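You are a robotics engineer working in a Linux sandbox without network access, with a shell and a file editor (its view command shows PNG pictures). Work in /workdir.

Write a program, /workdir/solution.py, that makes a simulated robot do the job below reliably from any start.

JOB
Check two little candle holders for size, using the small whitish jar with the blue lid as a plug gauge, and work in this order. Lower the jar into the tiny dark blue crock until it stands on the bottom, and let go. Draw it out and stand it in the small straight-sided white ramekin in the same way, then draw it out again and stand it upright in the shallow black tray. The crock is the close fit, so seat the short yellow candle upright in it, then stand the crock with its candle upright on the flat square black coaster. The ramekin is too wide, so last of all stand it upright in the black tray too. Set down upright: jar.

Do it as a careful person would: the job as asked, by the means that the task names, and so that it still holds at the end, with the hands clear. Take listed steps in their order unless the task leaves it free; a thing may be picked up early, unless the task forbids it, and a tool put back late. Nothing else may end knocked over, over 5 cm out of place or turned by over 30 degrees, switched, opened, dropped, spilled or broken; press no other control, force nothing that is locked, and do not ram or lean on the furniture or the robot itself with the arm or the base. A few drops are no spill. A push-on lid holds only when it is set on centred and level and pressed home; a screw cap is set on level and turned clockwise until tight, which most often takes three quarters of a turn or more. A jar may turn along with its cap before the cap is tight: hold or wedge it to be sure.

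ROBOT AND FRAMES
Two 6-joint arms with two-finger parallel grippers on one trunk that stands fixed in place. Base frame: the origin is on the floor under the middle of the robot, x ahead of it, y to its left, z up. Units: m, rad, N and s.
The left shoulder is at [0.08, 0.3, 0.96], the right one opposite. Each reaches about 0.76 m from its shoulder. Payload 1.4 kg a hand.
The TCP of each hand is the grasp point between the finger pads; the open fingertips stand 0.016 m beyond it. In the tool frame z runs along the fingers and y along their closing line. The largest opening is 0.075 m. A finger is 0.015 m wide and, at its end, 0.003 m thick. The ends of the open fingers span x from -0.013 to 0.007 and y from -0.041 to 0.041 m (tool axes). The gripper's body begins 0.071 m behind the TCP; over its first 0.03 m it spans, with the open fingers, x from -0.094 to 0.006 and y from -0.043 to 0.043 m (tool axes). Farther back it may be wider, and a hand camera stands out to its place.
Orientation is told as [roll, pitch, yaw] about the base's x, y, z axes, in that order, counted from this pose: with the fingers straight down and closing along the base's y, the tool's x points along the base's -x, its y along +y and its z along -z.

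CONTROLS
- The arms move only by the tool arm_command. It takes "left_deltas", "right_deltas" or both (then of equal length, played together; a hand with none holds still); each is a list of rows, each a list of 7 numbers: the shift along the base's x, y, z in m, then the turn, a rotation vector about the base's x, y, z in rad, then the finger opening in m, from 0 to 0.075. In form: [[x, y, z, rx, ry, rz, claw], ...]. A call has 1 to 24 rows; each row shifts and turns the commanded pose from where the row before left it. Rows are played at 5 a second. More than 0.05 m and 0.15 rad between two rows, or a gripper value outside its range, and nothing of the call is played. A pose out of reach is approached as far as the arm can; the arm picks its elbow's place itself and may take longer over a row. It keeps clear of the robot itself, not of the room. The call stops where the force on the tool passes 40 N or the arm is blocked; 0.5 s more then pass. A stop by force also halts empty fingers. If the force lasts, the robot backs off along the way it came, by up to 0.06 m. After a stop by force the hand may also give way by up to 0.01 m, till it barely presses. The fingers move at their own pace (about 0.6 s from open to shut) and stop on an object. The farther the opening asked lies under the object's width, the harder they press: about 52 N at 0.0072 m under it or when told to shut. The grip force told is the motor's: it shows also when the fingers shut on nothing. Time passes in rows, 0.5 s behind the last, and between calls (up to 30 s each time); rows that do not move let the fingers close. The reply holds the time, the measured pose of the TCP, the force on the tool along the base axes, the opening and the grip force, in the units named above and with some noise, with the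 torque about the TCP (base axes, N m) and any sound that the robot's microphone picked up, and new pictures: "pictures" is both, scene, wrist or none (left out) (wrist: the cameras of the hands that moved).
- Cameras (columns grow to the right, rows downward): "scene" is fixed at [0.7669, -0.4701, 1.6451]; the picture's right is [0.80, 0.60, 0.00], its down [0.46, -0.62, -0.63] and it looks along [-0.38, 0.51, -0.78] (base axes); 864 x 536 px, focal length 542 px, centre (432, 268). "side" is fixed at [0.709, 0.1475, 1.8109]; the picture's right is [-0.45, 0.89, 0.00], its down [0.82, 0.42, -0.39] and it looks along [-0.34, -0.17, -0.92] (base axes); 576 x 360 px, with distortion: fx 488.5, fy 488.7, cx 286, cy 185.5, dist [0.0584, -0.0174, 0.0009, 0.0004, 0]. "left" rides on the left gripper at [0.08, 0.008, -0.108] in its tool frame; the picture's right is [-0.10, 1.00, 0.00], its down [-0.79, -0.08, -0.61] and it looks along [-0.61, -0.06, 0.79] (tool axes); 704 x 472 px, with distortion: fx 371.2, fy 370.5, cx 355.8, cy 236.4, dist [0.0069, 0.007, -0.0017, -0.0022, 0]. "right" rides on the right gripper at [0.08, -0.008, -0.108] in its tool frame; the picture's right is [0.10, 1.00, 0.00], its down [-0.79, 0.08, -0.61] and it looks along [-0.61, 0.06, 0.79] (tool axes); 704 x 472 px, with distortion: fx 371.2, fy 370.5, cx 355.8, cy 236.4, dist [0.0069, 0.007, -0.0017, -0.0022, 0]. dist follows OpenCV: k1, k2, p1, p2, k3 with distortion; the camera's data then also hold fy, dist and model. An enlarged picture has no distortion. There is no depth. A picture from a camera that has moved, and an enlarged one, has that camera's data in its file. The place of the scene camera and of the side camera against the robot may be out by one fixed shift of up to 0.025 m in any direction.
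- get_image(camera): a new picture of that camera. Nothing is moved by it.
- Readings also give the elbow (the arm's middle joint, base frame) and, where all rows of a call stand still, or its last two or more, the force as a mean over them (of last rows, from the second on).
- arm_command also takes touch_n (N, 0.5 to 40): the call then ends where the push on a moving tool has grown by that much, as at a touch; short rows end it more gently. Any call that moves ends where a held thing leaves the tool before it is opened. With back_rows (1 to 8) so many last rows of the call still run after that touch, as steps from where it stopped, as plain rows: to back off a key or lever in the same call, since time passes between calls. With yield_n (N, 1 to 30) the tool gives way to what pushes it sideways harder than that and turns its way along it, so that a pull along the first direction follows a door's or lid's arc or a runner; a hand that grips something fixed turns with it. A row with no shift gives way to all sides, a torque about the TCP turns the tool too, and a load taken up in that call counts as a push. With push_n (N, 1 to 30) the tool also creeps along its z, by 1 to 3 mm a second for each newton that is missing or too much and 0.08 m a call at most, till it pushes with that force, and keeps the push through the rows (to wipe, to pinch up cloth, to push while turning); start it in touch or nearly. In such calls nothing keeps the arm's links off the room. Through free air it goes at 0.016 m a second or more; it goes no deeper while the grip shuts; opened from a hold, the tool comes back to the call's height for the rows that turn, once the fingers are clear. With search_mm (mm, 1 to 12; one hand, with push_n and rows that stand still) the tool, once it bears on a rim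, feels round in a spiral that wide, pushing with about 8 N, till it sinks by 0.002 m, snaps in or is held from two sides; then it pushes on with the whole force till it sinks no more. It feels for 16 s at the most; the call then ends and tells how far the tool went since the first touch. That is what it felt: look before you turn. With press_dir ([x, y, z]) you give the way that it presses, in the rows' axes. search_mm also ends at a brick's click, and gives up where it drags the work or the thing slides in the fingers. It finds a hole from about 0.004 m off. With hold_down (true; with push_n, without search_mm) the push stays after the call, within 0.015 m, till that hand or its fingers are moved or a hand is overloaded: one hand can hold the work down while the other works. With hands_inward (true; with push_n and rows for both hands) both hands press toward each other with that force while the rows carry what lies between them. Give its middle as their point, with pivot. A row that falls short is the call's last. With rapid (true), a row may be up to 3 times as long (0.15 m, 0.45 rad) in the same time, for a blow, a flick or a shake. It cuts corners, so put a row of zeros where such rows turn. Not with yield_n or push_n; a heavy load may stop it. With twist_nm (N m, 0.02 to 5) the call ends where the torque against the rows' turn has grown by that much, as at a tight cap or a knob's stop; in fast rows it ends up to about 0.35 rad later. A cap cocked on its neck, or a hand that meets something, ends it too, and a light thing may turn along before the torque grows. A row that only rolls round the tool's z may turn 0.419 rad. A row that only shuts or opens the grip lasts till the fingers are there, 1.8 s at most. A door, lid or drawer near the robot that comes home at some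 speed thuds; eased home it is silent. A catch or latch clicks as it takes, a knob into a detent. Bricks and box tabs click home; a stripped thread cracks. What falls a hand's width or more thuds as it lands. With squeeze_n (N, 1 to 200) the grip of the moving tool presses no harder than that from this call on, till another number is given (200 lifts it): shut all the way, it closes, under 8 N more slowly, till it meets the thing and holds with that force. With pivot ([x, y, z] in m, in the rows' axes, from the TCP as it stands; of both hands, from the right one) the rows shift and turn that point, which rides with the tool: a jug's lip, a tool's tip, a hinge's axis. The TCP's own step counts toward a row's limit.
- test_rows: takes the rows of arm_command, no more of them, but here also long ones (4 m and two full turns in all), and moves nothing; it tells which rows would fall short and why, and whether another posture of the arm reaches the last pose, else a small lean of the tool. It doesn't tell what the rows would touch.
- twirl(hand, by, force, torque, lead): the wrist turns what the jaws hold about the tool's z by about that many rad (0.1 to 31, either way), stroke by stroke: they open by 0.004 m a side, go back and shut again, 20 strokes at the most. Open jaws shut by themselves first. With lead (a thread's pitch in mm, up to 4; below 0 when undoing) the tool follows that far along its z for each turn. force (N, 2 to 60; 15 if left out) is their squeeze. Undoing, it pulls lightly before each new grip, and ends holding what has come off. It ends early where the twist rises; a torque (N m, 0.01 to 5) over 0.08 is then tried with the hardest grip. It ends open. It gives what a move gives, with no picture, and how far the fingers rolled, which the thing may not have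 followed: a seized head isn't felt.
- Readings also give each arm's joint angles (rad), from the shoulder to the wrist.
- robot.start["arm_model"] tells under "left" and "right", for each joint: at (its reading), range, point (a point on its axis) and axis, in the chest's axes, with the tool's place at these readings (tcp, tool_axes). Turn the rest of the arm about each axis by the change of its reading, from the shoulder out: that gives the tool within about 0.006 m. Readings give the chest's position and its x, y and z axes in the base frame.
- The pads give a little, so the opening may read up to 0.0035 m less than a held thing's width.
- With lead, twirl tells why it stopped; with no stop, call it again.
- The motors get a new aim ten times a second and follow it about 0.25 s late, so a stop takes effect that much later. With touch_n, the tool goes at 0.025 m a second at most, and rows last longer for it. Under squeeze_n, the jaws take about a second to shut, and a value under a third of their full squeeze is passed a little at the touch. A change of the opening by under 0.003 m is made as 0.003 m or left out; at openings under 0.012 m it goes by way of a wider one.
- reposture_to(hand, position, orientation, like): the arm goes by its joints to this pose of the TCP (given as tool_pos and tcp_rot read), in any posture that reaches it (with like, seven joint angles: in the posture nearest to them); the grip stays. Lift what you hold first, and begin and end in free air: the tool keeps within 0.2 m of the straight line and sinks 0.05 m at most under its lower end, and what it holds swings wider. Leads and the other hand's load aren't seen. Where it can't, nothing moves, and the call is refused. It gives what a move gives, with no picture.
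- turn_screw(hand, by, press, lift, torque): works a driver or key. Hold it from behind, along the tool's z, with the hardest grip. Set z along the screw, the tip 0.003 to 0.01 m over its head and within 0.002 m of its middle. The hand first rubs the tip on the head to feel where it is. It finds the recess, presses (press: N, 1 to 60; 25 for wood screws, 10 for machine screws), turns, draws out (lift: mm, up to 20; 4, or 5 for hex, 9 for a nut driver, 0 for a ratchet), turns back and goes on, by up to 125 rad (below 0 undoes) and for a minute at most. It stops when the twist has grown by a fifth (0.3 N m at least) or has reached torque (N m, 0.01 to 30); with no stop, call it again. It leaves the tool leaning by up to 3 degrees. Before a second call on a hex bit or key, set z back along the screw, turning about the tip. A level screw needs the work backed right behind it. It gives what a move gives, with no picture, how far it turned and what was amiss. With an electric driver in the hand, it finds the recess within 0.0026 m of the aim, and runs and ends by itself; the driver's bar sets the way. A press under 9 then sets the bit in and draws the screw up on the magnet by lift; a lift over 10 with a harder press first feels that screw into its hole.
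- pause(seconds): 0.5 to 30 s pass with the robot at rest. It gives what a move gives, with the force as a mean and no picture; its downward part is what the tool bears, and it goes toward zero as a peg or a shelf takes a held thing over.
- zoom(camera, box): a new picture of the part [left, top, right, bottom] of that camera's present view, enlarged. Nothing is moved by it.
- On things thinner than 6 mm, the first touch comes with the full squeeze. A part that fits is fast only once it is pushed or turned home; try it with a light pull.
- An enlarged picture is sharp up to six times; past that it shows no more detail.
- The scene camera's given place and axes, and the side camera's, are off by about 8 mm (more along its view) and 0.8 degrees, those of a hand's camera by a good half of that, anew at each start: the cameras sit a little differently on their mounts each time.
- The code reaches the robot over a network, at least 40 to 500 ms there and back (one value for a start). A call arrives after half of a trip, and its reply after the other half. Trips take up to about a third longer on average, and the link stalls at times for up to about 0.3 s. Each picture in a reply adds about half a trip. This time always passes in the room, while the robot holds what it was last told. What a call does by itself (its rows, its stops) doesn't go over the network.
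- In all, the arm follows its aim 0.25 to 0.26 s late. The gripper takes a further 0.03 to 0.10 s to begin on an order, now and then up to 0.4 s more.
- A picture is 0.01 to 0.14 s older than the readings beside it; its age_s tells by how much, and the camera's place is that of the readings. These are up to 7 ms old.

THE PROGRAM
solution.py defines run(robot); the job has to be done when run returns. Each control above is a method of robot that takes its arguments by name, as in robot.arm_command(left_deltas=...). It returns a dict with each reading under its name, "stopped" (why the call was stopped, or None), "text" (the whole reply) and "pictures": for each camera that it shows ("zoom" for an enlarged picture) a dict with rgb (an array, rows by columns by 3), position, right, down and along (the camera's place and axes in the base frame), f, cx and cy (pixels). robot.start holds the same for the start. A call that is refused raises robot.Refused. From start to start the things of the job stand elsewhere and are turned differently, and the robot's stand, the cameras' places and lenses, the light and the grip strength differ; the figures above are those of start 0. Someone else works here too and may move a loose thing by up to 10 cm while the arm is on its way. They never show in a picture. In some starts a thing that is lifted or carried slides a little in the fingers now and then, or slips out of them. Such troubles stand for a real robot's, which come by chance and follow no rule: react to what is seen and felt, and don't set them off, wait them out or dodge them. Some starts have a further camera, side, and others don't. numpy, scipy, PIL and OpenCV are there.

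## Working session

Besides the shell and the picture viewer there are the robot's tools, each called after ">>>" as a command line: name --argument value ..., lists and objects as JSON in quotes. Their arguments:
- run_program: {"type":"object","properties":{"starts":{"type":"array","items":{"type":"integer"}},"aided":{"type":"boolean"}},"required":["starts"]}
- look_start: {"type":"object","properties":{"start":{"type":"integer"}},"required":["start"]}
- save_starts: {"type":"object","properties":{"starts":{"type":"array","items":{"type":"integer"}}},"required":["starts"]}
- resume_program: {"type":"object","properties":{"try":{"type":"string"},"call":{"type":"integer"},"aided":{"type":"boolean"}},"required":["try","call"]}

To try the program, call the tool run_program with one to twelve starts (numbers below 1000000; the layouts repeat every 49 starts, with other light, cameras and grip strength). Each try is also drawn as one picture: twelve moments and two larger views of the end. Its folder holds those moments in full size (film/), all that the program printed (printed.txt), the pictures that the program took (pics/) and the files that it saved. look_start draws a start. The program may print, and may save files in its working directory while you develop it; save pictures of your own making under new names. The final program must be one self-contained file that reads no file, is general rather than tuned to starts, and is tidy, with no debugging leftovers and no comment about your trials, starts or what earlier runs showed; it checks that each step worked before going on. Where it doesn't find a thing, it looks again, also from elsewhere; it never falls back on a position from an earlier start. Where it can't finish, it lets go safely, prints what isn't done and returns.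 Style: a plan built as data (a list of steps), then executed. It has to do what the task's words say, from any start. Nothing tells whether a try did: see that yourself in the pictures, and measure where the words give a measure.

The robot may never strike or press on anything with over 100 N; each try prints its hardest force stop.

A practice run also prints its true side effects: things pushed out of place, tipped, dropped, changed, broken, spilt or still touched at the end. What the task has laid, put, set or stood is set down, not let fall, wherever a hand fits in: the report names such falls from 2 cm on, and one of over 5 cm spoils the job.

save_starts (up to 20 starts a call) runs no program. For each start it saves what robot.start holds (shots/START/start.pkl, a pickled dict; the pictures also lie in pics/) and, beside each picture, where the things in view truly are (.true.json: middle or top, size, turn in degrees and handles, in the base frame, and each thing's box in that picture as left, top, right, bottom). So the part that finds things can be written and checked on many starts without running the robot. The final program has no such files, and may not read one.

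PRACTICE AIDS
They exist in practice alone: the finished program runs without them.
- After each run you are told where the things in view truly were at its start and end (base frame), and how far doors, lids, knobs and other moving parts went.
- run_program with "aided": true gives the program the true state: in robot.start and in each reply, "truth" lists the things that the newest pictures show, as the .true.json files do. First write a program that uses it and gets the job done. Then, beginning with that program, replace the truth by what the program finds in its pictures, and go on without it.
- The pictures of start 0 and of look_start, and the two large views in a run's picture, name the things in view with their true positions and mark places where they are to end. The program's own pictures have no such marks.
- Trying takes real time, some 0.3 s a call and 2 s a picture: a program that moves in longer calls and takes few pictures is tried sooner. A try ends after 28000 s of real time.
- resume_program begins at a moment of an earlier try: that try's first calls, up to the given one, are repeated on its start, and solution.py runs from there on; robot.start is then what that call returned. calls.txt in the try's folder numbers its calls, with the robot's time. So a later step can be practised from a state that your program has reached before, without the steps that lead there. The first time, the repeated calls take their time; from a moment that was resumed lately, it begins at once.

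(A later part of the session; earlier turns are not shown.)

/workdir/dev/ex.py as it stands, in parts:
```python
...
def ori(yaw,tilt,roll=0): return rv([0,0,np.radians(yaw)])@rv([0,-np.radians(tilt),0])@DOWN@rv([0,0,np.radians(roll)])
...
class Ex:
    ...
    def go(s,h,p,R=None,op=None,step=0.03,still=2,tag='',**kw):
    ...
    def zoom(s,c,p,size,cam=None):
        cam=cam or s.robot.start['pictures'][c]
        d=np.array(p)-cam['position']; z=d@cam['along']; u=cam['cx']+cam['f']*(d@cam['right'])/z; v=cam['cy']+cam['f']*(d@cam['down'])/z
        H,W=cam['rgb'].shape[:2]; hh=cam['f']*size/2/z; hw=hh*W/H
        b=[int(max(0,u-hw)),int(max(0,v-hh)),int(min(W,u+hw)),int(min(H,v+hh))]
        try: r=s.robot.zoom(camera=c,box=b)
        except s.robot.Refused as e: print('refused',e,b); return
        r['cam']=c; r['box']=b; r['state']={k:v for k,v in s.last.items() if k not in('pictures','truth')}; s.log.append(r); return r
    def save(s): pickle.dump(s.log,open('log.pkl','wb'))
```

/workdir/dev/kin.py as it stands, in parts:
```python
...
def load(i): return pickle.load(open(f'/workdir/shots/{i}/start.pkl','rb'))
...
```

View /workdir/dev/a.png

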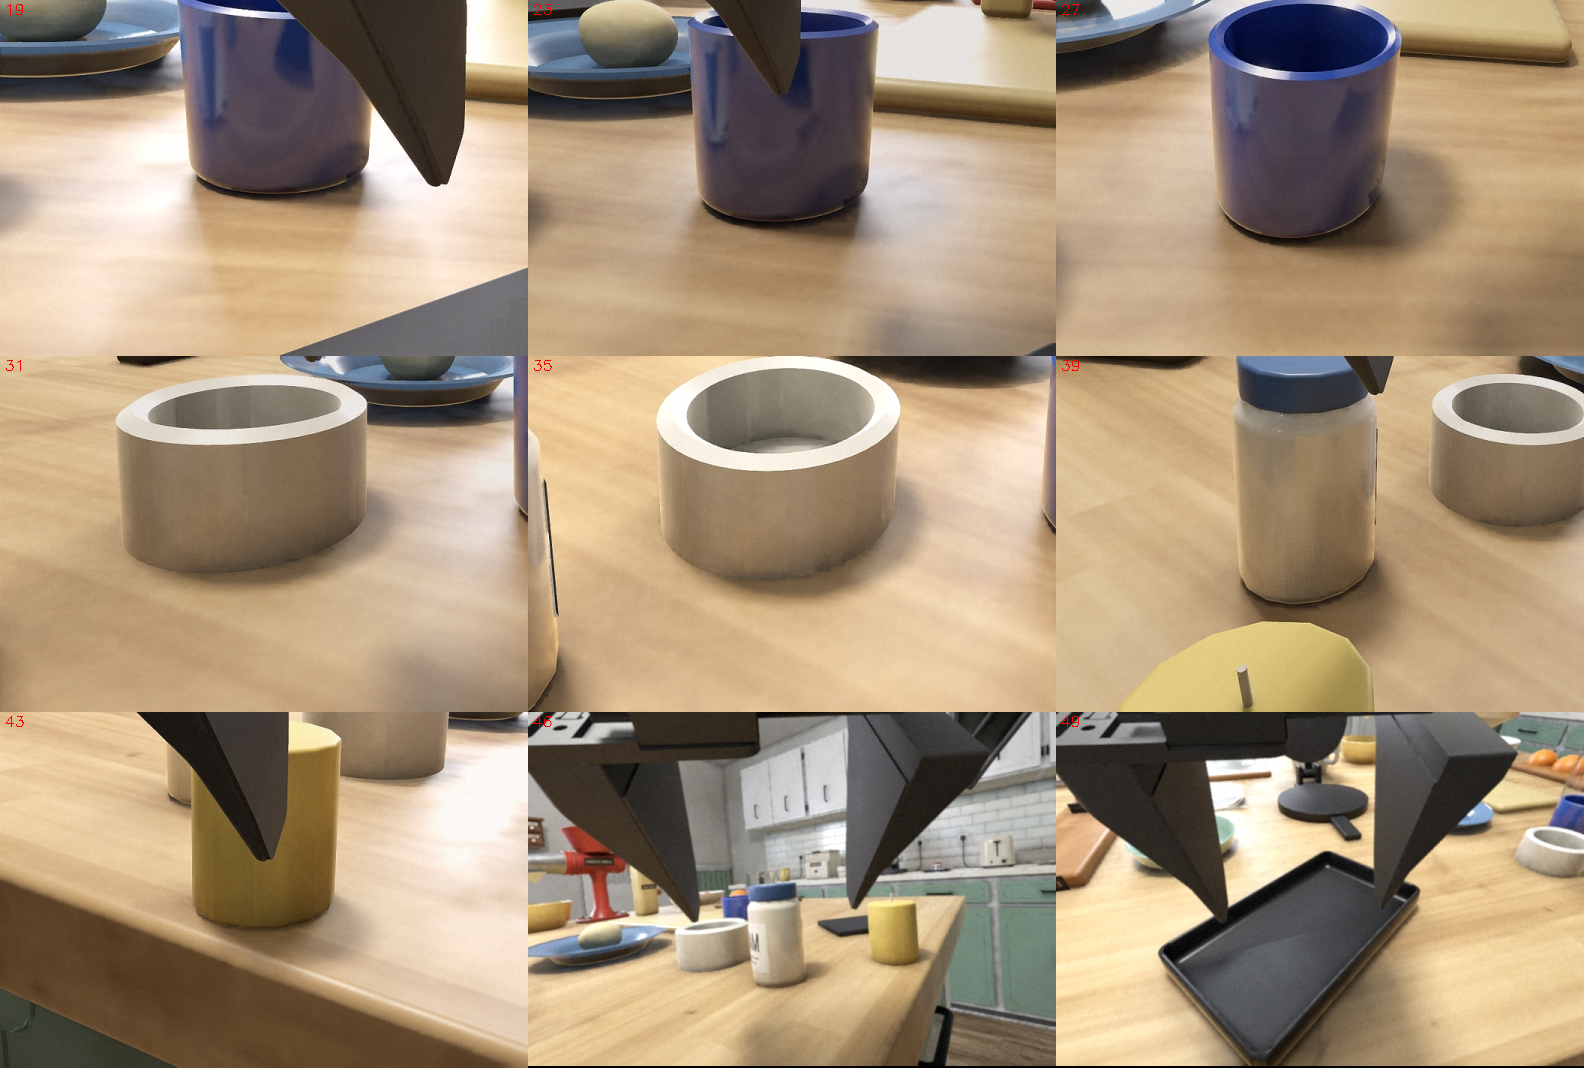

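```bash
cd /workdir; cat > dev/vis.py <<'E'
import numpy as np, cv2
from scipy.spatial.transform import Rotation

def turn(v):
    return cv2.Rodrigues(np.asarray(v, float).reshape(3, 1))[0]

def turn_of(R):
    return Rotation.from_matrix(R[:3, :3]).as_rotvec()

def frame(position=(0, 0, 0), axes=np.eye(3)):
    T = np.eye(4)
    T[:3, :3], T[:3, 3] = axes, position
    return T

def inverse(T):
    return frame(-T[:3, :3].T @ T[:3, 3], T[:3, :3].T)

def apply(T, points):
    return np.asarray(points) @ T[:3, :3].T + T[:3, 3]

def nudge(v):
    return frame(v[:3], turn(v[3:6]))

def unit(v):
    return v / np.maximum(np.linalg.norm(v, axis=-1, keepdims=True), 1e-12)

class Shape:
    """A profile of (radius, height) pairs swept round an axis, or round a rectangular core."""

    def __init__(self, profile, sides, creases, core=(0, 0)):
        self.profile = np.array(profile, float)
        self.sides, self.core = sides, np.array(core, float)
        self.height = self.profile[:, 1].max()
        self.radius = self.profile[:, 0].max() + np.linalg.norm(self.core)
        if self.core.any():
            quarter = np.linspace(0, np.pi / 2, sides // 4)
            angles = np.concatenate([quarter + k * np.pi / 2 for k in range(4)])
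            hubs = np.repeat([[1, 1], [-1, 1], [-1, -1], [1, -1]], sides // 4, 0) * self.core
        else:
            angles, hubs = np.arange(sides) * 2 * np.pi / sides, np.zeros((sides, 2))
        ring = np.c_[np.cos(angles), np.sin(angles)]
        grid = np.array([np.c_[hubs + r * ring, np.full(sides, z)] for r, z in self.profile])
        after = np.roll(grid, -1, 1)
        self.grid = grid
        self.normals = unit(np.cross(after[1:] - grid[:-1], grid[1:] - after[:-1]))
        index = np.arange(self.normals[..., 0].size).reshape(-1, sides)
        inner = len(grid) - 2
        self.ends = np.r_[np.stack([grid[1:-1], after[1:-1]], 2).reshape(-1, 2, 3),
                          np.stack([grid[1:-2], grid[2:-1]], 2).reshape(-1, 2, 3)]
        self.faces = np.r_[np.stack([index[:-1], index[1:]], 2).reshape(-1, 2),
                           np.stack([np.roll(index, 1, 1)[1:-1], index[1:-1]], 2).reshape(-1, 2)]
        self.crease = np.r_[np.repeat([k + 1 in creases for k in range(inner)], sides),
                            np.zeros((inner - 1) * sides, bool)]
        self.label = np.r_[np.repeat(np.arange(1, inner + 1), sides), -np.repeat(np.arange(1, inner), sides)]
        solid = np.zeros((int(self.height * 4000) + 12, int(self.profile[:, 0].max() * 4000) + 12), np.uint8)
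        outline = self.profile * [np.cos(np.pi / sides) if not self.core.any() else 1, 1] * 4000
        cv2.fillPoly(solid, [np.round(outline + [0, 4]).astype(np.int32)], 1)
        self.solid = cv2.erode(solid, np.ones((3, 3), np.uint8)).astype(bool)

    def contains(self, points):
        rho = np.linalg.norm(np.maximum(np.abs(points[..., :2]) - self.core, 0), axis=-1)
        col = np.minimum(np.round(rho * 4000).astype(int), self.solid.shape[1] - 1)
        row = np.clip(np.round(points[..., 2] * 4000).astype(int) + 4, 0, self.solid.shape[0] - 1)
        return self.solid[row, col]

    def hides(self, points, eye):
        """Which of the points this shape hides from the eye, all in its own frame."""
        way = unit(eye - points)
        size = np.hypot(self.radius, self.height / 2)
        middle = np.einsum('ij,ij->i', [0, 0, self.height / 2] - points, way)
        steps = np.maximum(middle - size, 0.001)[:, None] + np.arange(0, 2 * size, 0.0015)
        inside = self.contains(points[:, None] + way[:, None] * steps[..., None])
        return (inside & (steps < np.linalg.norm(eye - points, axis=1)[:, None])).any(1)

    def edges(self, eye, spacing):
        """Points on the outlines and creases seen from the eye, and the edge's direction at each."""
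        normals = self.normals.reshape(-1, 3)
        facing = np.einsum('ijk,ik->ij', normals[self.faces], unit(eye - self.ends.mean(1))) > 0
        chosen = (facing[:, 0] != facing[:, 1]) | (self.crease & facing.all(1))
        ends = self.ends[chosen]
        length = np.linalg.norm(ends[:, 1] - ends[:, 0], axis=1)
        total = np.cumsum(length)
        at = np.arange(spacing / 2, total[-1], spacing)
        k = np.searchsorted(total, at)
        way = unit(ends[k, 1] - ends[k, 0])
        points = ends[k, 1] - way * (total[k] - at)[:, None]
        seen = ~self.hides(points, eye)
        return points[seen], way[seen], self.label[chosen][k][seen]

class View:
    """A picture with its camera; points are given in the camera's frame."""

    def __init__(self, picture):
        self.rgb = picture['rgb']
        u, _, v = np.linalg.svd(np.c_[picture['right'], picture['down'], picture['along']])
        self.pose = frame(picture['position'], u @ v)
        self.focal = np.array([picture['f'], picture.get('fy', picture['f'])])
        self.centre = np.array([picture['cx'], picture['cy']]) - 0.5
        self.dist = picture.get('dist', np.zeros(5))
        self.size = np.array(self.rgb.shape[1::-1])
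        self.lab = cv2.cvtColor(cv2.GaussianBlur(self.rgb.astype(np.float32) / 255, (0, 0), 0.8), cv2.COLOR_RGB2Lab)
        self.blocked = np.zeros(self.rgb.shape[:2], np.uint8)

    def pixels(self, points):
        xy = np.clip(points[..., :2] / np.maximum(points[..., 2:], 1e-4), -3, 3)
        k1, k2, p1, p2, _ = self.dist
        x, y = xy[..., 0], xy[..., 1]
        r2 = np.minimum(x * x + y * y, 2)
        gain = 1 + k1 * r2 + k2 * r2 * r2
        bent = np.stack([x * gain + 2 * p1 * x * y + p2 * (r2 + 2 * x * x),
                         y * gain + 2 * p2 * x * y + p1 * (r2 + 2 * y * y)], -1)
        return bent * self.focal + self.centre

    def usable(self, pixels, margin=3):
        inside = ((pixels > margin) & (pixels < self.size - 1 - margin)).all(-1)
        at = np.clip(np.round(pixels).astype(int), 0, self.size - 1)
        return inside & (self.blocked[at[..., 1], at[..., 0]] == 0)

    def colours(self, pixels, image=None):
        flat = pixels.reshape(len(pixels), -1, 2).astype(np.float32)
        image = self.lab if image is None else image
        found = cv2.remap(image, flat, None, cv2.INTER_LINEAR, borderMode=cv2.BORDER_REPLICATE)
        return found.reshape(pixels.shape[:-1] + image.shape[2:])

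    def nearest_edge(self, pixels, along, reach):
        """Offset across `along` to the likeliest edge within reach of each pixel, and that edge's strength."""
        across = along[:, ::-1] * [1, -1]
        steps = np.arange(-np.ceil(reach) - 2, np.ceil(reach) + 2.1, 0.5)
        lines = pixels[:, None, None] + across[:, None, None] * steps[:, None, None] \
            + along[:, None, None] * np.array([-2, -1, 0, 1, 2.])[:, None]
        profile = self.colours(lines).mean(2) * [1, 1.5, 1.5]
        slope = np.linalg.norm(profile[:, 2:] - profile[:, :-2], axis=2)
        left, mid, right, steps = slope[:, :-2], slope[:, 1:-1], slope[:, 2:], steps[2:-2]
        peak = (mid >= left) & (mid > right) & self.usable(lines[:, 2:-2, 2], 2)
        merit = np.where(peak, np.sqrt(mid) * np.exp(-0.5 * (steps / (0.7 * reach)) ** 2), 0)
        rows, best = np.arange(len(pixels)), merit.argmax(1)
        a, b, c = left[rows, best], mid[rows, best], right[rows, best]
        offset = steps[best] + 0.25 * np.clip((c - a) / np.maximum(2 * b - a - c, 1e-6), -1, 1)
        return across, offset, np.where(merit[rows, best] > 0, b, 0)

def outline(view, shape, pose, others=(), count=220):
    """The visible edge points of a shape at a pose in the camera's frame: model points, pixels, directions."""
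    eye = inverse(pose)[:3, 3]
    points, way, label = shape.edges(eye, (14 * shape.radius + 2 * shape.height) / count)
    seen = apply(pose, points)
    pixels = view.pixels(seen)
    keep = view.usable(pixels) & (seen[:, 2] > 0.02)
    for other, place in others:
        back = inverse(place)
        if keep.any():
            keep[keep] = ~other.hides(apply(back, seen[keep]), back[:3, 3])
    along = unit(view.pixels(apply(pose, points + way * 1e-4)) - pixels)
    return points[keep], pixels[keep], along[keep], label[keep]

def fit(scene, sigma, reaches, start=None):
    """Fits the parameters of `scene(x) -> [(view, shape, pose), ...]` to the edges in the pictures."""
    sigma = np.asarray(sigma, float)
    x = np.zeros(len(sigma)) if start is None else np.array(start, float)
    for reach in reaches:
        items, found = scene(x), []
        for k, (view, shape, pose) in enumerate(items):
            others = [(s, p) for j, (v, s, p) in enumerate(items) if v is view and j != k]
            points, pixels, along, label = outline(view, shape, pose, others)
            if len(points) < 3:
                found.append((np.zeros((0, 3)), np.zeros((0, 2)), np.zeros((0, 2)), np.zeros(0), np.zeros(0)))
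                continue
            across, offset, strength = view.nearest_edge(pixels, along, reach)
            found.append((points, pixels + across * offset[:, None], across, np.clip(strength / 5, 0, 1) ** 2, label))
        def misses(x):
            return [np.einsum('ij,ij->i', v.pixels(apply(p, f[0])) - f[1], f[2]) for (v, _, p), f in zip(scene(x), found)]
        trust = np.concatenate([f[3] for f in found])
        miss = np.concatenate(misses(x))
        slopes = np.array([(np.concatenate(misses(x + d)) - miss) / 1e-3 for d in np.diag(sigma * 1e-3)]).T
        step, scale = np.zeros(len(x)), max(0.25 * reach, 0.5)
        for width in (2, 1.4, 1, 1):
            weight = trust / (1 + ((miss + slopes @ step) / (width * scale)) ** 2) ** 2 / (2.5 * scale) ** 2
            normal = slopes.T @ (slopes * weight[:, None]) + np.eye(len(x))
            step = -np.linalg.solve(normal, slopes.T @ (weight * miss) + x / sigma)
        x = x + step * sigma
    return x, list(zip(found, misses(x))), np.sqrt(np.diag(np.linalg.inv(normal))) * sigma

def draw(view, items, scale=1):
    im = cv2.resize(view.rgb[..., ::-1].copy(), None, fx=scale, fy=scale, interpolation=cv2.INTER_CUBIC)
    for k, (s, p) in enumerate(items):
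        _, px, _, _ = outline(view, s, p, [o for j, o in enumerate(items) if j != k], 150)
        for u in px: cv2.circle(im, tuple(np.round(((u + 0.5) * scale - 0.5) * 16).astype(int)), 14, (0, 0, 255), -1, cv2.LINE_AA, 4)
    return im
E
cat > dev/shapes.py <<'E'
from vis import *
mm=lambda p: np.array(p)/1000
PROF={
'jar':([(0,0),(18.5,0),(21,2),(21,58),(18,62.5),(19.3,62.6),(19.3,74),(18.3,75),(0,75)],12,{5,6}),
'candle':([(0,0),(20,0),(20,49),(19,50),(0,50)],12,{2}),
'crock':([(0,0),(26,0),(28,2),(28,53.5),(25.7,55),(23.5,53.5),(23.5,6),(0,6)],32,{3,5}),
'ramekin':([(0,0),(36,0),(36,33.5),(32,35),(28,33.5),(28,8),(0,8)],32,{2,4}),
'coaster':([(0,0),(2,0),(2,8),(0,8)],8,set(),(0.043,0.043)),
'tray':([(0,0),(10,0),(12,2),(12,25),(9,25),(9,3),(0,3)],16,set(),(0.098,0.053)),
}
SH={k:Shape(mm(v[0]),*v[1:]) for k,v in PROF.items()}
NAME={'miniature jar':'jar','miniature blue crock':'crock','ramekin':'ramekin','votive candle':'candle','slate coaster':'coaster','black drip tray':'tray'}
def places(truth):
    return {NAME[a['name']]:frame([*a['centre'][:2],a['foot_top_z'][0]],turn([0,0,np.radians(a['yaw'])])) for a in truth if a['name'] in NAME and 'centre' in a}
E
cat > dev/t1.py <<'E'
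from shapes import *
import pickle
L=pickle.load(open('../runs/004_start0/log.pkl','rb'))
P=places(L[0]['truth'])
ims=[]
for i in (27,31,39,43,47,23):
    v=View(L[i]['pictures']['zoom'])
    ims.append(draw(v,[(SH[k],inverse(v.pose)@P[k]) for k in P])[::-1,::-1])
cv2.imwrite('a.png',cv2.resize(np.vstack([np.hstack(ims[:3]),np.hstack(ims[3:])]),None,fx=0.7,fy=0.7,interpolation=cv2.INTER_AREA))
E
cd dev; python3 t1.py
```

```text
(no output)
```

View /workdir/dev/a.png

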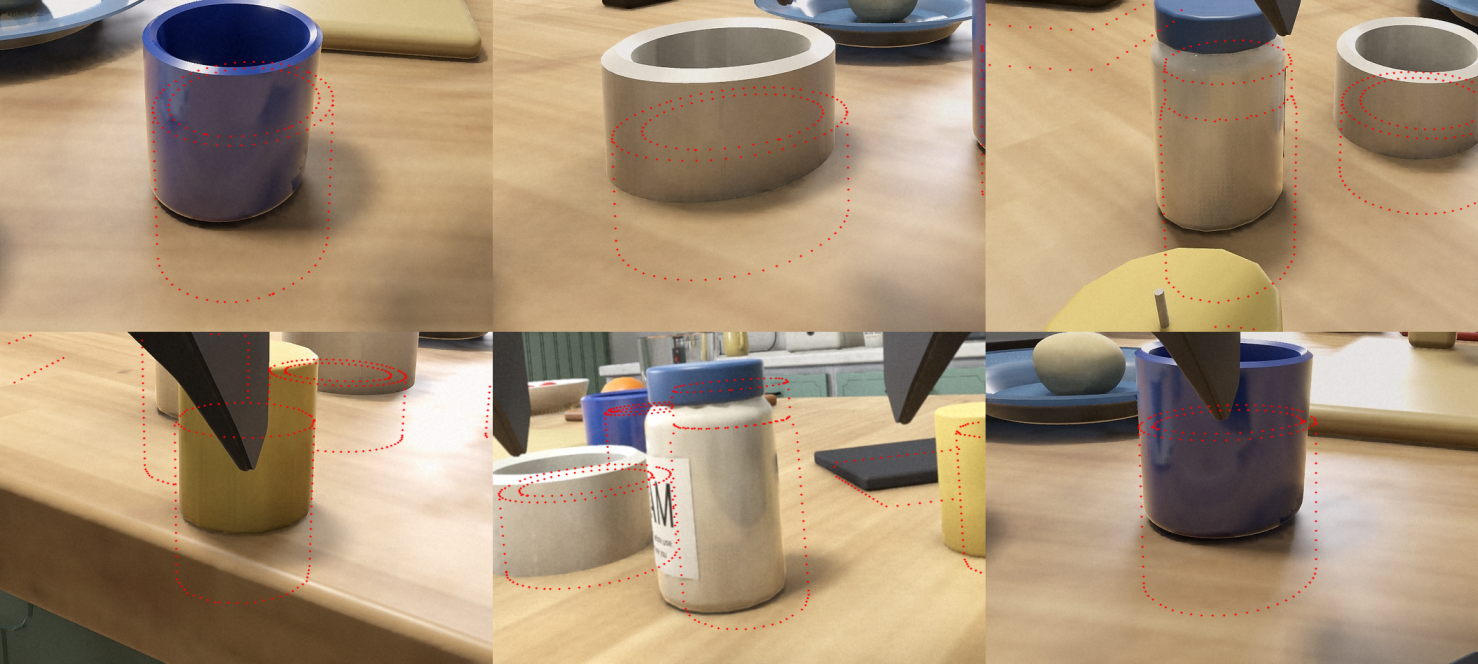

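```bash
cd /workdir/dev; cat >> vis.py <<'E'

def edge_maps(view, shrink):
    """Edge strength in twelve directions, at a reduced size."""
    small = cv2.resize(view.lab, None, fx=1 / shrink, fy=1 / shrink, interpolation=cv2.INTER_AREA) * np.float32([1, 1.5, 1.5])
    gx, gy = cv2.Sobel(small, -1, 1, 0) / 8, cv2.Sobel(small, -1, 0, 1) / 8
    xx, xy, yy = (gx * gx).sum(2), (gx * gy).sum(2), (gy * gy).sum(2)
    angles = np.arange(12) * np.pi / 12
    energy = [np.sqrt(np.maximum(xx * c * c + 2 * xy * c * s + yy * s * s, 0)).astype(np.float32)
              for c, s in zip(np.cos(angles), np.sin(angles))]
    blocked = cv2.resize(view.blocked, small.shape[1::-1], interpolation=cv2.INTER_NEAREST) > 0
    maps = []
    for k in range(12):
        lead = np.maximum(energy[k] - 2 * energy[(k + 6) % 12], 0)
        strong = lead / (lead + 3)
        strong = 0.5 * strong + 0.5 * cv2.dilate(strong, np.ones((3, 3), np.uint8))
        maps.append(np.where(blocked, 0.2, strong).astype(np.float32))
    return maps

def slide(view, items, angle, best=3):
    """Camera turns (up to `angle`) that lay the outlines of the items best on the picture's edges."""
    shrink = max(1, int(round(view.focal[0] / 190)))
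    maps = edge_maps(view, shrink)
    reach = int(angle * view.focal[0] / shrink)
    maps = [np.pad(m, reach + 1, constant_values=0.2) for m in maps]
    saved, view.blocked = view.blocked, np.zeros_like(view.blocked)
    lines = [outline(view, s, p, [o for j, o in enumerate(items) if j != k]) for k, (s, p) in enumerate(items)]
    view.blocked = saved
    pixels, along = np.concatenate([l[1] for l in lines]), np.concatenate([l[2] for l in lines])
    bins = np.round(np.arctan2(-along[:, 0], along[:, 1]) / np.pi * 12).astype(int) % 12
    score = np.zeros((2 * reach + 1,) * 2, np.float32)
    for (u, v), k in zip(np.round((pixels + 0.5) / shrink - 0.5).astype(int) + 1, bins):
        score += maps[k][v:v + 2 * reach + 1, u:u + 2 * reach + 1]
    score /= max(len(pixels), 1)
    rows, cols = np.nonzero(score >= cv2.dilate(score, np.ones((7, 7), np.uint8)))
    middle = pixels.mean(0)
    ray = lambda px: unit(np.r_[(px - view.centre) / view.focal, 1])
    return [(np.cross(ray(middle), ray(middle + (np.array([cols[k], rows[k]]) - reach) * shrink)), score[rows[k], cols[k]])
            for k in np.argsort(-score[rows, cols])[:best]]
E
cat > t2.py <<'E'
from shapes import *
import pickle, time
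L=pickle.load(open('../runs/004_start0/log.pkl','rb'))+pickle.load(open('../runs/003_start0/log.pkl','rb'))
P=places(L[0]['truth'])
n0=64
use={'crock':[27,23,19,n0+10],'ramekin':[31,35,39,47,n0+9],'jar':[39,47,n0+8],'candle':[43,n0+11],'tray':[49,n0+12],'coaster':[5,9,62]}
out={}; ims=[]
for k,idx in use.items():
    for i in idx:
        pic=L[i]['pictures']; v=View(pic.get('zoom') or pic.get('left'))
        T=inverse(v.pose)@P[k]; c=frame([0,0,SH[k].height/2])
        best=None
        for w,s in slide(v,[(SH[k],T)],0.2 if v.focal[0]<1200 else 0.03):
          for yaw in ((0,0.26) if SH[k].sides==12 else (0,)):
            T1=frame(axes=turn(w))@T@frame(axes=turn([0,0,yaw]))
            sc=lambda x:[(v,SH[k],T1@c@nudge(x)@inverse(c))]
            x,r,sd=fit(sc,[.01,.01,.01,.05,.05,.1],[14,10,7,5,4,3,3])
            f,m=r[0]; q=np.mean(f[3]*(np.abs(m)<1.5))
            if best is None or q>best[0]: best=(q,sc(x)[0][2],s)
        print(k,i,round(best[0],2),round(float(best[2]),2)); out[k,i]=(v,best[1])
        im=draw(v,[(SH[k],best[1])]); u=v.pixels(apply(best[1],[0,0,SH[k].height/2])); h=v.focal[0]*SH[k].radius*1.6/best[1][2,3]
        M=np.array([[160/h,0,160-u[0]*160/h],[0,160/h,160-u[1]*160/h]]); im=cv2.warpAffine(im,M,(320,320))
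        ims.append(im[::-1,::-1] if v.focal[0]<1200 else im)
pickle.dump(out,open('prof.pkl','wb'))
ims+=[ims[0]*0]*(20-len(ims))
cv2.imwrite('a.png',np.vstack([np.hstack(ims[i:i+5]) for i in range(0,20,5)]))
E
time python3 t2.py | tr '\n' ';'
```

```text
crock 27 0.61 0.6;crock 23 0.55 0.46;crock 19 0.1 0.18;/workdir/dev/vis.py:222: RuntimeWarning: Mean of empty slice.
  middle = pixels.mean(0)
numpy/_core/_methods.py:136: RuntimeWarning: invalid value encountered in divide
  ret = um.true_divide(
Traceback (most recent call last):
  File "/workdir/dev/t2.py", line 17, in <module>
    x,r,sd=fit(sc,[.01,.01,.01,.05,.05,.1],[14,10,7,5,4,3,3])
           ~~~^^^^^^^^^^^^^^^^^^^^^^^^^^^^^^^^^^^^^^^^^^^^^^^
  File "/workdir/dev/vis.py", line 163, in fit
    points, pixels, along, label = outline(view, shape, pose, others)
                                   ~~~~~~~^^^^^^^^^^^^^^^^^^^^^^^^^^^
  File "/workdir/dev/vis.py", line 144, in outline
    points, way, label = shape.edges(eye, (14 * shape.radius + 2 * shape.height) / count)
                         ~~~~~~~~~~~^^^^^^^^^^^^^^^^^^^^^^^^^^^^^^^^^^^^^^^^^^^^^^^^^^^^^
  File "/workdir/dev/vis.py", line 83, in edges
    at = np.arange(spacing / 2, total[-1], spacing)
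                                ~~~~~^^^^
IndexError: index -1 is out of bounds for axis 0 with size 0

real	0m0.684s
user	0m0.739s
sys	0m0.135s
```

View /workdir/dev/a.png

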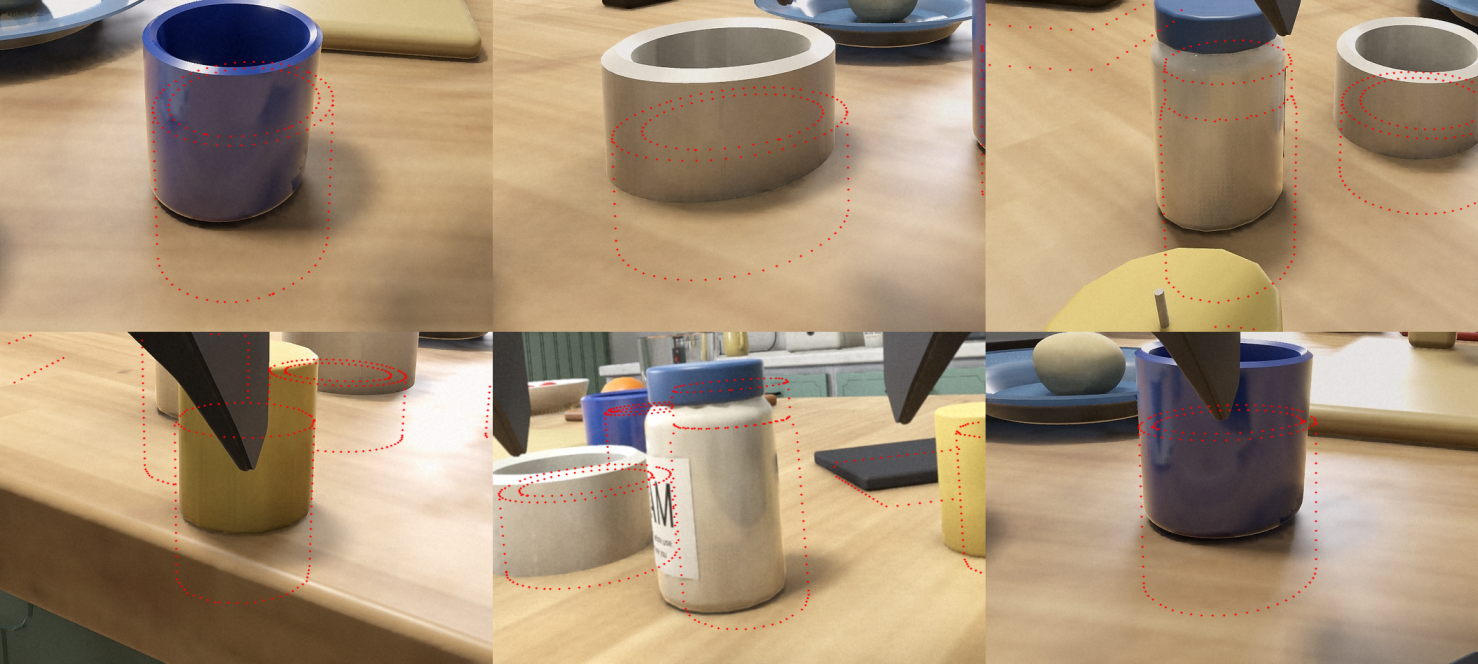

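```bash
cd /workdir/dev; sed -i "s/^use=.*/use={'crock':[27,23,n0+11],'ramekin':[31,35,39,47,n0+10],'jar':[39,47,n0+9],'candle':[43,n0+12],'tray':[49,n0+13],'coaster':[5,9,62]}/" t2.py; time python3 t2.py | tr '\n' ';'
```

```text
crock 27 0.61 0.6;crock 23 0.55 0.46;crock 75 0.52 0.78;ramekin 31 0.52 0.64;ramekin 35 0.7 0.64;ramekin 39 0.63 0.73;ramekin 47 0.41 0.59;ramekin 74 0.85 0.7;jar 39 0.62 0.52;jar 47 0.73 0.66;jar 73 0.44 0.67;candle 43 0.55 0.5;candle 76 0.67 0.69;tray 49 0.72 0.62;tray 77 0.67 0.82;coaster 5 1.0 0.86;coaster 9 1.0 0.84;coaster 62 0.98 0.86;
real	0m2.225s
user	0m2.135s
sys	0m0.323s
```

View /workdir/dev/a.png

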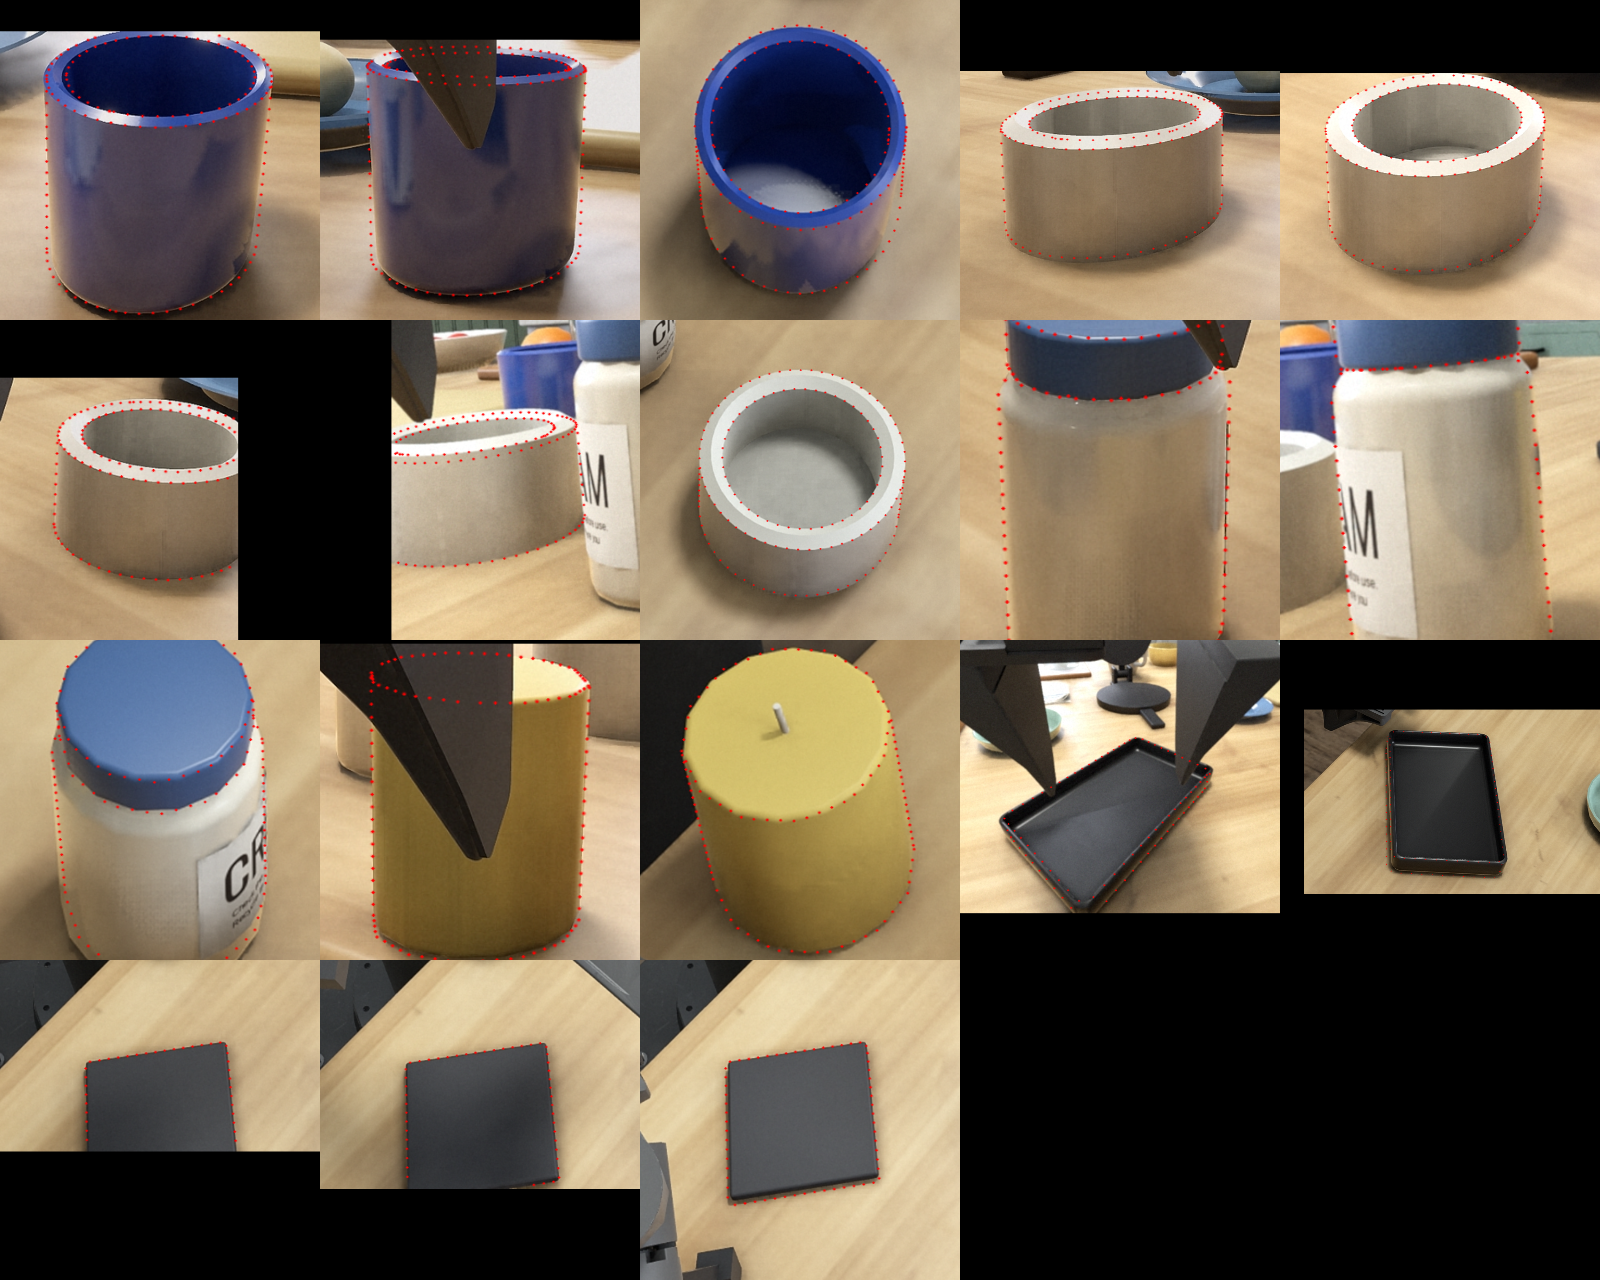

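```bash
cd /workdir/dev; cat > prof.py <<'E'
from shapes import *
import pickle
def refine(name,views,free,reaches=(5,4,3,3,2.5,2.5,2,2),tie=None):
    prof=np.array(PROF[name][0],float); rest=PROF[name][1:]
    poses=[T.copy() for _,T in views]
    for reach in reaches:
        sh=Shape(mm(prof),*rest); rows=[];rhs=[];W=[];labs=[]
        n=len(free); N=n+6*len(views)
        for j,(v,_) in enumerate(views):
            T=poses[j]; pts,px,al,lab=outline(v,sh,T,count=400)
            if len(pts)<10: continue
            ac,off,st=v.nearest_edge(px,al,reach)
            def d(p2,T2=T): return np.einsum('ij,ij->i',v.pixels(apply(T2,p2))-px,ac)
            J=np.zeros((len(pts),N))
            rad=np.c_[unit(np.sign(pts[:,:2])*np.maximum(np.abs(pts[:,:2])-sh.core,0)),np.zeros(len(pts))]
            for a,group in enumerate(free):
              for (k,c) in group:
                w=np.where(lab==k,1.,0)
                z=pts[:,2]*1000
                for l,o in ((-k,k+1),(-(k-1),k-1)):
                    if l<0 and o<len(prof) and prof[o,1]!=prof[k,1]: w=np.where(lab==l,np.clip((z-prof[o,1])/(prof[k,1]-prof[o,1]),0,1),w)
                J[:,a]+=d(pts+w[:,None]*(rad if c==0 else np.array([0,0,1.]))*1e-5)/1e-2
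            for a in range(6):
                e=np.zeros(6); e[a]=1e-5 if a<3 else 2e-4
                J[:,n+6*j+a]=d(pts,T@nudge(e))/1e-2
            rows.append(J);rhs.append(off);W.append(np.clip(st/5,0,1)**2);labs.append(lab)
        J=np.vstack(rows);r=np.concatenate(rhs);w0=np.concatenate(W);x=np.zeros(N)
        for _ in range(5):
            w=w0/(1+((r-J@x)/(0.4*reach))**2)**2
            H=J.T@(J*w[:,None])+np.eye(N)*2; x=np.linalg.solve(H,J.T@(w*r))
        for a,group in enumerate(free):
            for (k,c) in group: prof[k,c]+=x[a]
        for j in range(len(views)): poses[j]=poses[j]@nudge(x[n+6*j:n+6*j+6]*np.r_[[1e-3]*3,[2e-2]*3])
    labs=np.concatenate(labs); res=r-J@x
    print(name,np.round(prof,2).tolist()); print('   inl',{int(l):(int((labs==l).sum()),round(float(np.mean(w0[labs==l]*(np.abs(res[labs==l])<1))),2)) for l in np.unique(labs)})
    return prof,poses
FREE={'crock':[[(1,0)],[(2,0)],[(2,1)],[(3,1),(5,1)],[(5,0)]],
 'ramekin':[[(1,0)],[(2,1),(4,1)],[(4,0)]],
 'jar':[[(1,0)],[(2,1)],[(3,1)],[(5,0),(6,0)],[(4,1),(5,1)],[(6,1)],[(7,0)]],
 'candle':[[(2,1)],[(3,0)]],'tray':[[(1,0)],[(2,0)]],'coaster':[[(1,0)]]}
if __name__=='__main__':
    O=pickle.load(open('prof.pkl','rb'))
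    for name in FREE:
        refine(name,[O[k] for k in O if k[0]==name],FREE[name],(8,8,6,6,5,4,3,3,2.5,2.5,2,2))
E
sed -i "s/^'crock':.*/'crock':([(0,0),(24,0),(25.8,2),(27.75,53.5),(25.7,55),(23.5,53.5),(22,6),(0,6)],32,{3,5}),/" shapes.py; python3 t2.py >/dev/null; python3 prof.py
```

```text
crock [[0.0, 0.0], [23.53, 0.0], [25.83, 2.62], [27.75, 53.54], [25.7, 55.0], [23.73, 53.54], [22.0, 6.0], [0.0, 6.0]]
   inl {-5: (3, 1.0), -4: (8, 0.75), -3: (8, 0.88), -2: (245, 0.73), -1: (12, 0.86), 1: (67, 0.95), 2: (105, 0.76), 3: (306, 0.95), 4: (161, 0.72), 5: (283, 0.92)}
ramekin [[0.0, 0.0], [36.05, 0.0], [36.0, 32.15], [32.0, 35.0], [27.88, 32.15], [28.0, 8.0], [0.0, 8.0]]
   inl {-4: (11, 1.0), -3: (15, 0.56), -2: (20, 0.85), -1: (180, 0.66), 1: (342, 0.19), 2: (494, 0.88), 3: (329, 0.83), 4: (442, 0.9)}
jar [[0.0, 0.0], [18.55, 0.0], [21.0, 2.11], [21.0, 58.89], [18.0, 63.08], [19.02, 63.18], [19.02, 74.82], [14.5, 75.0], [0.0, 75.0]]
   inl {-6: (8, 1.0), -5: (62, 0.73), -4: (1, 1.0), -3: (19, 0.72), -2: (307, 0.54), -1: (11, 0.81), 1: (52, 0.81), 2: (117, 0.51), 3: (18, 0.67), 4: (67, 0.73), 5: (159, 0.58), 6: (234, 0.48), 7: (20, 1.0)}
candle [[0.0, 0.0], [20.0, 0.0], [20.0, 49.85], [19.69, 50.0], [0.0, 50.0]]
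   inl {-2: (1, 0.02), -1: (210, 0.88), 1: (130, 0.41), 2: (197, 0.4), 3: (64, 0.41)}
tray [[0.0, 0.0], [10.03, 0.0], [10.6, 2.0], [12.0, 25.0], [9.0, 25.0], [9.0, 3.0], [0.0, 3.0]]
   inl {-4: (2, 0.5), -2: (21, 0.35), -1: (1, 0.17), 1: (72, 0.79), 2: (67, 0.79), 3: (158, 0.56), 4: (145, 0.73)}
coaster [[0.0, 0.0], [1.98, 0.0], [2.0, 8.0], [0.0, 8.0]]
   inl {-1: (10, 1.0), 1: (154, 0.99), 2: (223, 0.98)}
```

```bash
cd /workdir; cat > solution.py <<'E'
import sys; sys.path.insert(0,'/workdir/dev')
from ex import *
from shapes import *
def run(robot):
    e=Ex(robot); P=places(robot.start['truth'])
    for h,s in (('right',-1),('left',1)):
        p=e.cmd[h][0]; e.go(h,[p[0],p[1],0.99]); e.go(h,[0.38,0.33*s,1.06],ori(0,25))
    h='right'
    e.go(h,[0.56,-0.17,1.04],ori(15,45))
    for ax in (2,0,1):
        for sg,n in ((-1,8),(1,9),(-1,7)):
            for k in range(n):
                p=e.cmd[h][0].copy(); p[ax]+=sg*0.002; e.go(h,p,still=1,tag='s%d'%ax)
    for h,s in (('right',-1),('left',1)):
        base=np.array([0.06,0.3*s]); fix=np.eye(3)
        e.go(h,[0.45,0.25*s,1.06],ori(0,30))
        for op in (0.06,0.04,0.02,0.0,0.04,0.075): e.go(h,e.cmd[h][0],op=op,still=4,pictures='wrist',tag='finger')
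        for name in ('jar','crock','candle','ramekin','coaster' if s<0 else 'tray'):
            c=P[name][:3,3]; d=c[:2]-base; r=np.linalg.norm(d); az=np.degrees(np.arctan2(d[1],d[0]))
            if r>0.68: continue
            for dy,dz,back,extra in ((0,0.03,0.03,0),(25,0.06,0.0,8),(-20,0.02,0.05,15)):
                tilt=min(58,max(20,np.interp(r-back,[0.40,0.46,0.51,0.56,0.61,0.65],[10,20,30,40,50,60])+extra))
                u=np.array([np.cos(np.radians(az+dy)),np.sin(np.radians(az+dy)),0])
                p=c+[0,0,SH[name].height+0.02+dz]-u*back; p[2]=max(p[2],0.975,0.98-(0.108*np.cos(np.radians(tilt))-0.08*np.sin(np.radians(tilt)))) if name!='x' else p[2]
                R=ori(az+dy,tilt); p0,R0=e.cmd[h]
                t=robot.test_rows(**{h+'_deltas':[list(p-p0)+list(Rot.from_matrix(R@R0.T).as_rotvec())+[0.075]]})
                if 'short' in t['text'] and 'would fall short' in t['text']: print('skip',t['text'][:100]); continue
                r_=e.go(h,p,R,pictures='wrist',tag='view_'+name)
                if 'out of reach' in r_['text']: e.cmd[h]=pose(r_,h)
                z=e.zoom(h,c+[0,0,SH[name].height/2],0.15 if name!='tray' else 0.25,r_['pictures'][h])
                if z: z['tag']='zoom_'+name
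        e.go(h,[0.38,0.33*s,1.06],ori(0,25))
    for name in P:
        for c in ('scene','side'):
            z=e.zoom(c,P[name][:3,3]+[0,0,SH[name].height/2],0.16 if name!='tray' else 0.28)
            if z: z['tag']='fixed_'+name
    e.save()
E
```

```text
(no output)
```

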